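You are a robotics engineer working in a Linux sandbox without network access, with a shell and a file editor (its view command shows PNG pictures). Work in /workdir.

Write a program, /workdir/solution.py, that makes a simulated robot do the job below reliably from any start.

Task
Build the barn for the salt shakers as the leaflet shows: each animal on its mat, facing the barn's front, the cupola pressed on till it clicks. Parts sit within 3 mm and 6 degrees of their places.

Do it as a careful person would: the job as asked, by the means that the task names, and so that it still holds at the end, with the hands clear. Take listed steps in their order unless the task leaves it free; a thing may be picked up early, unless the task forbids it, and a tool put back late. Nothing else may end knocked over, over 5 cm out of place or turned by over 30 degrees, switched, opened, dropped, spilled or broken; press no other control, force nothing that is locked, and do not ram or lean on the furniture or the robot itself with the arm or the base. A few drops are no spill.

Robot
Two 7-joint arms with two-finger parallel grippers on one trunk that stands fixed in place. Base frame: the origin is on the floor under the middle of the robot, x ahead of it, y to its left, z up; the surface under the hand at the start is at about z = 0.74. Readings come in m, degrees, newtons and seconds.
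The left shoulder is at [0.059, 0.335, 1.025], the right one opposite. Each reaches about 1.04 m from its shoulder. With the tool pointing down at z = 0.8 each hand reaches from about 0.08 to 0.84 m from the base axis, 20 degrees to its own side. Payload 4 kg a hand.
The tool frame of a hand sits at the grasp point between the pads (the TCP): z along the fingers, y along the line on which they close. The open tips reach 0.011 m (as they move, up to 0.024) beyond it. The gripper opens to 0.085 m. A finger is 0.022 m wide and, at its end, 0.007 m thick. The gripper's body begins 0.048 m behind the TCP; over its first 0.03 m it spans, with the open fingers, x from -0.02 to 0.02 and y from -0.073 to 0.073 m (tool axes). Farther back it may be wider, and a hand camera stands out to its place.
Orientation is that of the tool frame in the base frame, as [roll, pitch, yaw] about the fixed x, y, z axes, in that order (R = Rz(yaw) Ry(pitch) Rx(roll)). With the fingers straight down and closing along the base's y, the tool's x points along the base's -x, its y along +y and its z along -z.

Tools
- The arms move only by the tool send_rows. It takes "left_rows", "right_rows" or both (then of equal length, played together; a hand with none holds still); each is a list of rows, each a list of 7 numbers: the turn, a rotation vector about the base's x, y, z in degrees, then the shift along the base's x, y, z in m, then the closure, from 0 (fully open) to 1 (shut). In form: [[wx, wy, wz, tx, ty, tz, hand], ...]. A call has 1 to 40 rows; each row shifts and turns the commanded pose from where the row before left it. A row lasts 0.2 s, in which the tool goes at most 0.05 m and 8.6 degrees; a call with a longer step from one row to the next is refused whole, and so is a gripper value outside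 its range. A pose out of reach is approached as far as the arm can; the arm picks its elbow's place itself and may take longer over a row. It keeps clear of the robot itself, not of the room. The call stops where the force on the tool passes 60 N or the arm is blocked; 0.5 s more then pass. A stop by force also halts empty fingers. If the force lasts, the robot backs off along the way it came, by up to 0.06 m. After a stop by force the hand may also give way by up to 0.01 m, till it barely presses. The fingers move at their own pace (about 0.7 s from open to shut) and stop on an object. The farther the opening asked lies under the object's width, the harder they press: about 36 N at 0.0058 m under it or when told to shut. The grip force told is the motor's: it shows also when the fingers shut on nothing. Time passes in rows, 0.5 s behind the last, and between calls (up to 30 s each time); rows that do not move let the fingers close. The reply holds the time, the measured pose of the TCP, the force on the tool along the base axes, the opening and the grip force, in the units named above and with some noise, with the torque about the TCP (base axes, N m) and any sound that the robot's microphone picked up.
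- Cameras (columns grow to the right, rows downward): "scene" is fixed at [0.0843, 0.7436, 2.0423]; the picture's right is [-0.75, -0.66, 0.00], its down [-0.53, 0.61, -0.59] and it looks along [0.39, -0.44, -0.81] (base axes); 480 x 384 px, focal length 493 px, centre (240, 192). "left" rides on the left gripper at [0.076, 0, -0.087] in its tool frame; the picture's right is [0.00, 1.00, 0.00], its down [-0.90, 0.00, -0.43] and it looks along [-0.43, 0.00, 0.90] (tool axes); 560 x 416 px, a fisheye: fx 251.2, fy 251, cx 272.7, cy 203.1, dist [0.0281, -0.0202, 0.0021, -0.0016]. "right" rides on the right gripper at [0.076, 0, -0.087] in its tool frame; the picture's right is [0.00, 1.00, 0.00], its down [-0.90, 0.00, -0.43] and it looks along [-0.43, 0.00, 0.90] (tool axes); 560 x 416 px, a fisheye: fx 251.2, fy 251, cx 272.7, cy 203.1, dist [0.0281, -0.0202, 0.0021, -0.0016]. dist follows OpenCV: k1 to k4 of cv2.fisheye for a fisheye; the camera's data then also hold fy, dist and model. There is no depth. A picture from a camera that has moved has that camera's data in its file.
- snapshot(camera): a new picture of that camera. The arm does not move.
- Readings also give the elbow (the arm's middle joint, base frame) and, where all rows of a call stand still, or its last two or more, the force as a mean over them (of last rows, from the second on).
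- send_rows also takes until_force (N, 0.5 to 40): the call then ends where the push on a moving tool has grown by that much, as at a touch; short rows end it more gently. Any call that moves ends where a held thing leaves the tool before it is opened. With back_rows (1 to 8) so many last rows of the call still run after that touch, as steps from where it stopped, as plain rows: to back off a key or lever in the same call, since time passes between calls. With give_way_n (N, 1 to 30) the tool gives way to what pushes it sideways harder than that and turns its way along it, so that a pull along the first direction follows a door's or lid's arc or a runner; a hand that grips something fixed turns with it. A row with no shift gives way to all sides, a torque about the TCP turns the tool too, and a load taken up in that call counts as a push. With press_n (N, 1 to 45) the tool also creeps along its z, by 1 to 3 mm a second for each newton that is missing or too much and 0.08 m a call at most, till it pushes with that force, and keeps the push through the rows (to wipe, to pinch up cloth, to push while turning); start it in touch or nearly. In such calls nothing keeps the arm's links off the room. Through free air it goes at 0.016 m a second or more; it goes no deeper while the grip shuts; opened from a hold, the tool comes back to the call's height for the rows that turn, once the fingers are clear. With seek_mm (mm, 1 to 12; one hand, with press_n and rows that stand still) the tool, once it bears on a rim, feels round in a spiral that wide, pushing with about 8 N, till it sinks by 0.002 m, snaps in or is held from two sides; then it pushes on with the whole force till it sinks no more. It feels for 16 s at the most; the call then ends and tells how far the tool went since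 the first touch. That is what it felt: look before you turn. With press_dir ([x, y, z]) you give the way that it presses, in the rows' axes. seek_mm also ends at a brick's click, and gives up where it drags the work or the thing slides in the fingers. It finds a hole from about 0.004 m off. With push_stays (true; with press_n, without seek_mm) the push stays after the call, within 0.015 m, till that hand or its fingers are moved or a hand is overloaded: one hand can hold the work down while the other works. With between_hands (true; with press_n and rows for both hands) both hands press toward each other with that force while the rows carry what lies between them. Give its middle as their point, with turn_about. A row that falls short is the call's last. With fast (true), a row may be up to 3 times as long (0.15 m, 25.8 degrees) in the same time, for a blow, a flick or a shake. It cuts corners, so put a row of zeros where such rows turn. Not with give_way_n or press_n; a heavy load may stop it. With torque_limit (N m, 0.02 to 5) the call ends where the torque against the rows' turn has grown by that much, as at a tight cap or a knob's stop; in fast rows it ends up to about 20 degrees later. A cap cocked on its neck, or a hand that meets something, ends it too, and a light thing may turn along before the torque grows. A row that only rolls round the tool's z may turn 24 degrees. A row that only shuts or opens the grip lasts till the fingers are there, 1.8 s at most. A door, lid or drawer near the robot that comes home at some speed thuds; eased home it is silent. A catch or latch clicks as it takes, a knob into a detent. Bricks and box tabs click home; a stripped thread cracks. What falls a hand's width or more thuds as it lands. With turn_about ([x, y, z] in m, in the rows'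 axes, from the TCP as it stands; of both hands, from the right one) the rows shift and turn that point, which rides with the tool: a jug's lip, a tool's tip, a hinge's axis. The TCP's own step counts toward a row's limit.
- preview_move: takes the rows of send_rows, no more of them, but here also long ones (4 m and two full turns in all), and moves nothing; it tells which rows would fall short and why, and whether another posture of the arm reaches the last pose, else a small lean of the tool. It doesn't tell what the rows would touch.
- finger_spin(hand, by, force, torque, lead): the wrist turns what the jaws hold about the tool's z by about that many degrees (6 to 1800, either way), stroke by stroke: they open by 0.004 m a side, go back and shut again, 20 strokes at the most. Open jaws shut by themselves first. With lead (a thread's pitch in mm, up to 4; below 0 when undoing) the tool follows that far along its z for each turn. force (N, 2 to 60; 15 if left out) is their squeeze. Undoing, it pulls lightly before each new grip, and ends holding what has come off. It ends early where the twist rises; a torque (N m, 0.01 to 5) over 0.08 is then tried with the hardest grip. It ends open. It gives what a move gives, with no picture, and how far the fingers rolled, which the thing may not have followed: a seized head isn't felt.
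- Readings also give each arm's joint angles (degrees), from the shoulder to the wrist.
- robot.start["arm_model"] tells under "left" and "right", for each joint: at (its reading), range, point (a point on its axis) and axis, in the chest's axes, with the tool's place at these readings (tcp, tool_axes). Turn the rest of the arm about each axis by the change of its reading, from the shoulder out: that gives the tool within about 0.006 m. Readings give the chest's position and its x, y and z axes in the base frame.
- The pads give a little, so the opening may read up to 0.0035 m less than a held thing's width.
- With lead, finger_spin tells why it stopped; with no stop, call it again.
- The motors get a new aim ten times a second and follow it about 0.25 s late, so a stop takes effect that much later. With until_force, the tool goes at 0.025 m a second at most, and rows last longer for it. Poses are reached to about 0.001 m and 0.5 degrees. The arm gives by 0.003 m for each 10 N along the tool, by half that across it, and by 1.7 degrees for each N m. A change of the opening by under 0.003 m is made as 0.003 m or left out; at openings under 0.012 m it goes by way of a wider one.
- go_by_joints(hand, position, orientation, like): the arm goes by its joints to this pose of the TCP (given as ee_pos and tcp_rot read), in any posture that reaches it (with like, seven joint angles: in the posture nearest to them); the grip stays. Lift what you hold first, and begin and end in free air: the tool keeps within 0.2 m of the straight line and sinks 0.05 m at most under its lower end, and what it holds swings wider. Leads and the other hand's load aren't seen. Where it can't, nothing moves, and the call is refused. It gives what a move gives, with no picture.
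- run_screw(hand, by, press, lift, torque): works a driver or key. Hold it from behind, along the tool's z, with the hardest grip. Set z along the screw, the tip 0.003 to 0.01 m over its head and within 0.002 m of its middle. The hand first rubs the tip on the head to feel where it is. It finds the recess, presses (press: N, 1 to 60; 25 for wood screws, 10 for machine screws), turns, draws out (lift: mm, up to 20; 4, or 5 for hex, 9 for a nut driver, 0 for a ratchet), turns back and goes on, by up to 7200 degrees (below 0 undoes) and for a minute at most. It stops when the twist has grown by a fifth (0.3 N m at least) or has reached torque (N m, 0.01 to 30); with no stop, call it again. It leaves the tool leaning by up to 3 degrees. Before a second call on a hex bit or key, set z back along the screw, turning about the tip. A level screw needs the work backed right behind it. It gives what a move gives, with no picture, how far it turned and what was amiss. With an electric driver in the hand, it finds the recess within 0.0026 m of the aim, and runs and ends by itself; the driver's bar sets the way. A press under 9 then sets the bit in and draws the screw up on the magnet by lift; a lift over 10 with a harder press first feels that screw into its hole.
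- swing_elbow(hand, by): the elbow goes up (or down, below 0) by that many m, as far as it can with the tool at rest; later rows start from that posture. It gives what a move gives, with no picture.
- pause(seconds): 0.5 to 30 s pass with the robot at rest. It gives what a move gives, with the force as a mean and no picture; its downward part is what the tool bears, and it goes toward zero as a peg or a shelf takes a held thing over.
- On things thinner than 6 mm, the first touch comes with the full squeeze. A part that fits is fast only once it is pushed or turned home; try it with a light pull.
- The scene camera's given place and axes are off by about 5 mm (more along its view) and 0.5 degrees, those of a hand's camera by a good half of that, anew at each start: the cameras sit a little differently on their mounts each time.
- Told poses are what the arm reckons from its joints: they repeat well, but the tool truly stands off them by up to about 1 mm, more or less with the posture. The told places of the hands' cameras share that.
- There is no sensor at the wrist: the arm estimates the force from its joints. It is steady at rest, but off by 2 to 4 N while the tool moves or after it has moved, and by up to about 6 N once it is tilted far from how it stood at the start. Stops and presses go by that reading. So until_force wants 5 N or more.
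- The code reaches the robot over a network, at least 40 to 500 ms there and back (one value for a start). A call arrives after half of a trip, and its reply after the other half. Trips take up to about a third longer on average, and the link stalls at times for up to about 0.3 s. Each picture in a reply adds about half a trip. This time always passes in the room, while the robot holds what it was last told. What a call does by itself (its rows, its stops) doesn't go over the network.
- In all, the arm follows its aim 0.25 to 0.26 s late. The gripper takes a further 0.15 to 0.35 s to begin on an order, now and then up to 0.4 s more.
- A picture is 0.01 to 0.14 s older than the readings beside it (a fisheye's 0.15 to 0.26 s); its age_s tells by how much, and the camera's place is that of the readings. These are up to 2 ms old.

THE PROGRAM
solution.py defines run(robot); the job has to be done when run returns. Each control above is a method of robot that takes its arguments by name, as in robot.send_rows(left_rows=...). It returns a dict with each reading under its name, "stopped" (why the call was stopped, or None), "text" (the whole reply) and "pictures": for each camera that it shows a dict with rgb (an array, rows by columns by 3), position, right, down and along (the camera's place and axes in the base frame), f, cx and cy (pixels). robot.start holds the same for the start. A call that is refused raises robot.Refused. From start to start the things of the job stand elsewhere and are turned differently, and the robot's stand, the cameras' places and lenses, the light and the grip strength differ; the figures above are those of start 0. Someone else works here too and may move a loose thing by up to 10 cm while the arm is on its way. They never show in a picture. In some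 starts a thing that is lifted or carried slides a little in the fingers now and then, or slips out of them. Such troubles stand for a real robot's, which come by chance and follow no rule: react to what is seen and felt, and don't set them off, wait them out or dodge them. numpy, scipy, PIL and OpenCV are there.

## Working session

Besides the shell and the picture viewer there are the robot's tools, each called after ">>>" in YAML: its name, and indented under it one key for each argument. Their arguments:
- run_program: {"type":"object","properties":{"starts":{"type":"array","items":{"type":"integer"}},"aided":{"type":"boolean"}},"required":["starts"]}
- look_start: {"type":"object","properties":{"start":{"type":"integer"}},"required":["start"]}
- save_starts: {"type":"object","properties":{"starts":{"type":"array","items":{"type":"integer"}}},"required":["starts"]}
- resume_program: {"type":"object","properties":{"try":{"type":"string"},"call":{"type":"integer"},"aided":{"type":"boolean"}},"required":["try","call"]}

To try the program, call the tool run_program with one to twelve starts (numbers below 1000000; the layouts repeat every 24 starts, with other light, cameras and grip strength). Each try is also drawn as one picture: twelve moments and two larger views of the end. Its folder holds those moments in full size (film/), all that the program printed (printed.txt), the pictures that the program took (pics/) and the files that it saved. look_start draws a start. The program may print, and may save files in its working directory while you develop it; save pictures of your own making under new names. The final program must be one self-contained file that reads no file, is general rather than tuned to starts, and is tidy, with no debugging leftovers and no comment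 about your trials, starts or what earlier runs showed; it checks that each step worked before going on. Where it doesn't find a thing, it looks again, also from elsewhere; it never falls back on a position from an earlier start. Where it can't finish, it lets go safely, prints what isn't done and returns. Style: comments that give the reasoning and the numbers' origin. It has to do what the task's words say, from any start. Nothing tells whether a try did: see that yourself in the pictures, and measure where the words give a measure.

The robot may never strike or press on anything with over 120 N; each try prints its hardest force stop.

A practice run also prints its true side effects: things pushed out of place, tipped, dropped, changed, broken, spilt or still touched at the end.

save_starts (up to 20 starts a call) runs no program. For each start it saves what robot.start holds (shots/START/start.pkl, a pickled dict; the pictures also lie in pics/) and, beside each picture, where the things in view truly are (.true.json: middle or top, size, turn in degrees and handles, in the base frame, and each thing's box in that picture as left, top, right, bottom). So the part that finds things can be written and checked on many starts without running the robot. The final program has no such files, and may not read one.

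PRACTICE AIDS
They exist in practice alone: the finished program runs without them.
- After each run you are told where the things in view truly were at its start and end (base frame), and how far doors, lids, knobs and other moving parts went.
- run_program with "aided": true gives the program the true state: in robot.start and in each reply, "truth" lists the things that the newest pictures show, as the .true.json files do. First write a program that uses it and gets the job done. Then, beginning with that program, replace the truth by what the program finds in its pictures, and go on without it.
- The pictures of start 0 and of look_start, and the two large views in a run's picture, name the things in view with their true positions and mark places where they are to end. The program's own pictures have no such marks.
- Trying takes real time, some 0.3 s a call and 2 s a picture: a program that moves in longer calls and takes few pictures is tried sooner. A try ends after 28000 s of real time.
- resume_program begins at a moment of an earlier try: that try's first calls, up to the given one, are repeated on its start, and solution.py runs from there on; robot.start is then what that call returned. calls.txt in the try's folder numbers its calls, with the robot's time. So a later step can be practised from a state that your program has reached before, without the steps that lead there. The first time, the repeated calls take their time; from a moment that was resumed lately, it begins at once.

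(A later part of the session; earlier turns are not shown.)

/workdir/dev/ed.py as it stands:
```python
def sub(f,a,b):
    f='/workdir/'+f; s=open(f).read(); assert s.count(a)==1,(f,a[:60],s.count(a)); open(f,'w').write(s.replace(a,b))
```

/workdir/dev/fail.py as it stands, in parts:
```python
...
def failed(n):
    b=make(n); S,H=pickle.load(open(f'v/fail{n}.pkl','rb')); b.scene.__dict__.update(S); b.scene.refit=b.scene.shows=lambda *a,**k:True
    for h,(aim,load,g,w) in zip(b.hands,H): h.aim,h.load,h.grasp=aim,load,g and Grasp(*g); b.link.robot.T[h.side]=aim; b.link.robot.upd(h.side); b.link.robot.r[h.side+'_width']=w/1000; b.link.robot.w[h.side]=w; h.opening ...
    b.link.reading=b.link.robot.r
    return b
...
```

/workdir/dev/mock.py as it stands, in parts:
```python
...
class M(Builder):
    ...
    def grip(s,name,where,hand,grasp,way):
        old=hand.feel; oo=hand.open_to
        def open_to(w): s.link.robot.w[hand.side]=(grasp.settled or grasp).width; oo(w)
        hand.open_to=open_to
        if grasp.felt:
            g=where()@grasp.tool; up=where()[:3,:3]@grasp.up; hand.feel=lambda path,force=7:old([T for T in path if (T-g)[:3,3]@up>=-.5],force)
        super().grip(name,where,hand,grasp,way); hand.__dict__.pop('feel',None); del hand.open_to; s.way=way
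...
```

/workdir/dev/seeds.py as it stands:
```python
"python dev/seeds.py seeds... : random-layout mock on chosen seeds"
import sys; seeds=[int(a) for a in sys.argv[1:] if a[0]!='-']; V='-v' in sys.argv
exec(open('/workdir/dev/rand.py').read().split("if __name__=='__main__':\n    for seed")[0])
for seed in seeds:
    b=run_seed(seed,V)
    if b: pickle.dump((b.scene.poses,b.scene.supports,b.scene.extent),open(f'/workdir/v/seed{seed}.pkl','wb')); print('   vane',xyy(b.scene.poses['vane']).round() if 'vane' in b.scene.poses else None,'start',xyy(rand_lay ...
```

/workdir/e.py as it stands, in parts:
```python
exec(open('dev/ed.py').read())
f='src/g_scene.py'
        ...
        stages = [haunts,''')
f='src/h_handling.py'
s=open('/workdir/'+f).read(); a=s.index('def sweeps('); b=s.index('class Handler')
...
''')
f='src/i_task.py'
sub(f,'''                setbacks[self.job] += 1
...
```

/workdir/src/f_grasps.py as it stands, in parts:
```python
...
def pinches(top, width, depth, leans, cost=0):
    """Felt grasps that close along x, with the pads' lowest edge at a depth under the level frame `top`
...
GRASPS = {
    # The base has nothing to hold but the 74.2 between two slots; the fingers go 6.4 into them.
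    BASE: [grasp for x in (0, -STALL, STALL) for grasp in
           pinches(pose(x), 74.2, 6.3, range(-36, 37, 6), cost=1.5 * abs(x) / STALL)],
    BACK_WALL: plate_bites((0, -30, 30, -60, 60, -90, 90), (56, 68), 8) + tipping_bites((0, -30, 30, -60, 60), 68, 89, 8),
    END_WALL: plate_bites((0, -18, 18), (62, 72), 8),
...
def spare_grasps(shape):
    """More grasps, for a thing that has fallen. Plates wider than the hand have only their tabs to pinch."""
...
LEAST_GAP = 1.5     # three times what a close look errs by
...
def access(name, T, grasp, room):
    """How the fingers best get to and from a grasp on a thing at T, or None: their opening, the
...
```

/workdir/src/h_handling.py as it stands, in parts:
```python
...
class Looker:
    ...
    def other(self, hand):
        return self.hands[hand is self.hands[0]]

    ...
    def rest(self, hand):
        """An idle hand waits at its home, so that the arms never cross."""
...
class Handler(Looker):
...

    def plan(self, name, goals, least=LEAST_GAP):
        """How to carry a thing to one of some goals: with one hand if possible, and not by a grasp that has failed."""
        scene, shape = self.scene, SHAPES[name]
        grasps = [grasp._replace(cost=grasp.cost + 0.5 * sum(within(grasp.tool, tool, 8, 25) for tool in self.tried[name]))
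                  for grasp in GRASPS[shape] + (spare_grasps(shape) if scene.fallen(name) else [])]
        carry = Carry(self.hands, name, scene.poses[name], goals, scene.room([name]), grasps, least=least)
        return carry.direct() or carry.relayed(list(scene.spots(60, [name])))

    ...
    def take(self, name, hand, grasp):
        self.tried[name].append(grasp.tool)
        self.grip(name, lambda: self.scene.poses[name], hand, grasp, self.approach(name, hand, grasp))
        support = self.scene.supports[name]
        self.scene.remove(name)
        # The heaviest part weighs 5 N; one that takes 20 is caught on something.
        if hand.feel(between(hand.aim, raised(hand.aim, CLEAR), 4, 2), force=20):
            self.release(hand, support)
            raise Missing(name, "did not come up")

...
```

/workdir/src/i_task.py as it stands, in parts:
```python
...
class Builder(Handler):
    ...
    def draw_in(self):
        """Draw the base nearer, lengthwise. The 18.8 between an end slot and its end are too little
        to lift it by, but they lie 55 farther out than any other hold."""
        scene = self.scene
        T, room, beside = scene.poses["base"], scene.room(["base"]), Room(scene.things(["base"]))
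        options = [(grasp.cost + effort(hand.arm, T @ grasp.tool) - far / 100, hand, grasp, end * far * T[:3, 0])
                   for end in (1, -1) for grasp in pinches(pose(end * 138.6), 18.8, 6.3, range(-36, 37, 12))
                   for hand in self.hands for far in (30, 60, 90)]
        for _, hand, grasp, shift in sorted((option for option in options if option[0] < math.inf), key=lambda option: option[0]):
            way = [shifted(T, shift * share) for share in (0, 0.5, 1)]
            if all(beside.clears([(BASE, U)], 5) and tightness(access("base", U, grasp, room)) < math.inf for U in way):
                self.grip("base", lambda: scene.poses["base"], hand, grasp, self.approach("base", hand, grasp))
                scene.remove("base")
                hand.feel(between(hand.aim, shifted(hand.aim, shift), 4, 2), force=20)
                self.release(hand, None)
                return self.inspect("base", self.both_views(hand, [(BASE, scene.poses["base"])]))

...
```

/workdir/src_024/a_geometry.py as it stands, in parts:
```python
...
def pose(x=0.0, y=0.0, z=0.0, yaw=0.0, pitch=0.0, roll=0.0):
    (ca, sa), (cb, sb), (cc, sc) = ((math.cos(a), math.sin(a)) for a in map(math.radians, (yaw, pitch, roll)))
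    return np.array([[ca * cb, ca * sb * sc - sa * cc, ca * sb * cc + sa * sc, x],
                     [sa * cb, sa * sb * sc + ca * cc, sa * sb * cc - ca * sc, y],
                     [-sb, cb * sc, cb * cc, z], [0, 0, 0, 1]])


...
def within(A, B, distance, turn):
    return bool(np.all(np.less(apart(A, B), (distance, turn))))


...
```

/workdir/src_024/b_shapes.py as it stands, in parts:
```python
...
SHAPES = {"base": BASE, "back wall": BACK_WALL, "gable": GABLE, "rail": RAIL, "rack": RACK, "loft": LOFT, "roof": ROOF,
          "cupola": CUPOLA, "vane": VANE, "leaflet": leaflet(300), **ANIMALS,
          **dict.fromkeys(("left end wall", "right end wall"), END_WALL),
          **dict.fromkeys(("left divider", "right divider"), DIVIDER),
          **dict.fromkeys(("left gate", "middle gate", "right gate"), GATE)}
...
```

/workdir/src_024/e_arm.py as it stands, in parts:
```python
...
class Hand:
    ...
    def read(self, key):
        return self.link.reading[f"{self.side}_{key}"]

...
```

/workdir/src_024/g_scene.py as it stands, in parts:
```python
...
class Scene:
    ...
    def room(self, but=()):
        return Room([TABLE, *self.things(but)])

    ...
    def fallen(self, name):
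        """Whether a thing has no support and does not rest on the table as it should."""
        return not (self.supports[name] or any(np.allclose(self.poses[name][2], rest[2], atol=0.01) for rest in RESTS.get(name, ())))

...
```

```bash
cd /workdir; python - <<'E'
exec(open('dev/ed.py').read())
sub('src/h_handling.py','''    def plan(self, name, goals, least=LEAST_GAP):
        """How to carry a thing to one of some goals: with one hand if possible, and not by a grasp that has failed."""
        scene, shape = self.scene, SHAPES[name]
        grasps = [grasp._replace(cost=grasp.cost + 0.5 * sum(within(grasp.tool, tool, 8, 25) for tool in self.tried[name]))
                  for grasp in GRASPS[shape] + (spare_grasps(shape) if scene.fallen(name) else [])]
''','''    def rated(self, name, grasps):
        """These grasps, each made dearer for every time that it or one like it has failed."""
        return [grasp._replace(cost=grasp.cost + 0.5 * sum(within(grasp.tool, tool, 8, 25) for tool in self.tried[name]))
                for grasp in grasps]

    def plan(self, name, goals, least=LEAST_GAP):
        """How to carry a thing to one of some goals: with one hand if possible."""
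        scene, shape = self.scene, SHAPES[name]
        grasps = self.rated(name, GRASPS[shape] + (spare_grasps(shape) if scene.fallen(name) else []))
''')
sub('src/h_handling.py','''        self.tried[name].append(grasp.tool)
        self.grip(name,''','''        self.grip(name,''')
sub('src/h_handling.py','''        scene = self.scene
        way = access(name, scene.poses[name], grasp, scene.room([name]))
        self.rest(self.other(hand))
''','''        scene = self.scene
        self.tried[name].append(grasp.tool)
        way = access(name, scene.poses[name], grasp, scene.room([name]))
        self.rest(self.other(hand))
''')
sub('src/i_task.py','''for end in (1, -1) for grasp in pinches(pose(end * 138.6), 18.8, 6.3, range(-36, 37, 12))''','''for end in (1, -1) for grasp in self.rated("base", pinches(pose(end * 138.6), 18.8, 6.3, range(-36, 37, 12)))''')
E
(REC=10 python dev/seeds.py 119 > v/s1.txt 2>&1 &); python dev/mock.py 19 | cut -c1-100; sleep 8; cat v/s1.txt | cut -c1-120; python build.py dev; rm -rf src_026; cp -r src src_026
```

```text
19 OK base [610. -25. 760. -90.] moves 23 oneview 0 sim 1086s calls 334 pics 155 cpu 30s [(2.3, 'bac
119 23 OK base [ 550.  -70.  760. -100.] moves 24 shoves 0 cpu 34s [(3.9, 'vane*')]
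   vane [ 554.  -71. 1035. -100.] start [557.  58. 746.  20.] rack [ 606.  239.  756. -100.]
2738 lines
```

```bash
cd /workdir; ls; ls runs | tail -30; wc -l src/*.py; head -c 1500 solution.py
```

```text
build.py
dev
e.py
mont.py
pics
runs
shots
solution.py
src
src_020
src_022
src_023
src_024
src_026
src_r1
src_v1
start0
t.py
t2.py
v
022_start66
022_start67
023_start68
023_start69
023_start70
023_start71
023_start72
023_start73
023_start74
023_start75
023_start76
023_start77
023_start78
023_start79
024_start80
024_start81
024_start82
024_start83
024_start84
024_start85
024_start86
024_start87
024_start88
024_start89
024_start90
024_start91
025_start1
025_start13
025_start23
025_start4
   259 src/a_geometry.py
   221 src/b_shapes.py
   248 src/c_vision.py
   129 src/d_search.py
   250 src/e_arm.py
   304 src/f_grasps.py
   325 src/g_scene.py
   530 src/h_handling.py
   349 src/i_task.py
  2615 total
import collections
import contextlib
import copy
import functools
import itertools
import math

import cv2
import numpy as np
from scipy import fft
from scipy.spatial import ConvexHull
from scipy.spatial.transform import Rotation

# ----------------------------------------------------------------------------
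# Poses and solids. All lengths are mm and all angles degrees; a pose is a 4x4.
# ----------------------------------------------------------------------------


def pose(x=0.0, y=0.0, z=0.0, yaw=0.0, pitch=0.0, roll=0.0):
    (ca, sa), (cb, sb), (cc, sc) = ((math.cos(a), math.sin(a)) for a in map(math.radians, (yaw, pitch, roll)))
    return np.array([[ca * cb, ca * sb * sc - sa * cc, ca * sb * cc + sa * sc, x],
                     [sa * cb, sa * sb * sc + ca * cc, sa * sb * cc - ca * sc, y],
                     [-sb, cb * sc, cb * cc, z], [0, 0, 0, 1]])


def frame(origin, axes):
    T = np.eye(4)
    T[:3, :3], T[:3, 3] = axes, origin
    return T


def inv(T):
    return np.linalg.inv(T)     # transposing would let rounding errors grow from move to move


def apply(T, points):
    return np.asarray(points, float) @ T[:3, :3].T + T[:3, 3]


def shifted(T, by):
    return frame(T[:3, 3] + by, T[:3, :3])


def raised(T, by):
    return shifted(T, (0, 0, by))


def spin(rotvec):
    return cv2.Rodrigues(np.radians(np.array(rotvec, float)))[0]


def turn_between(A, B):
    """The rotation vector, in the outer axes, that turns pose A into pose B."""
```

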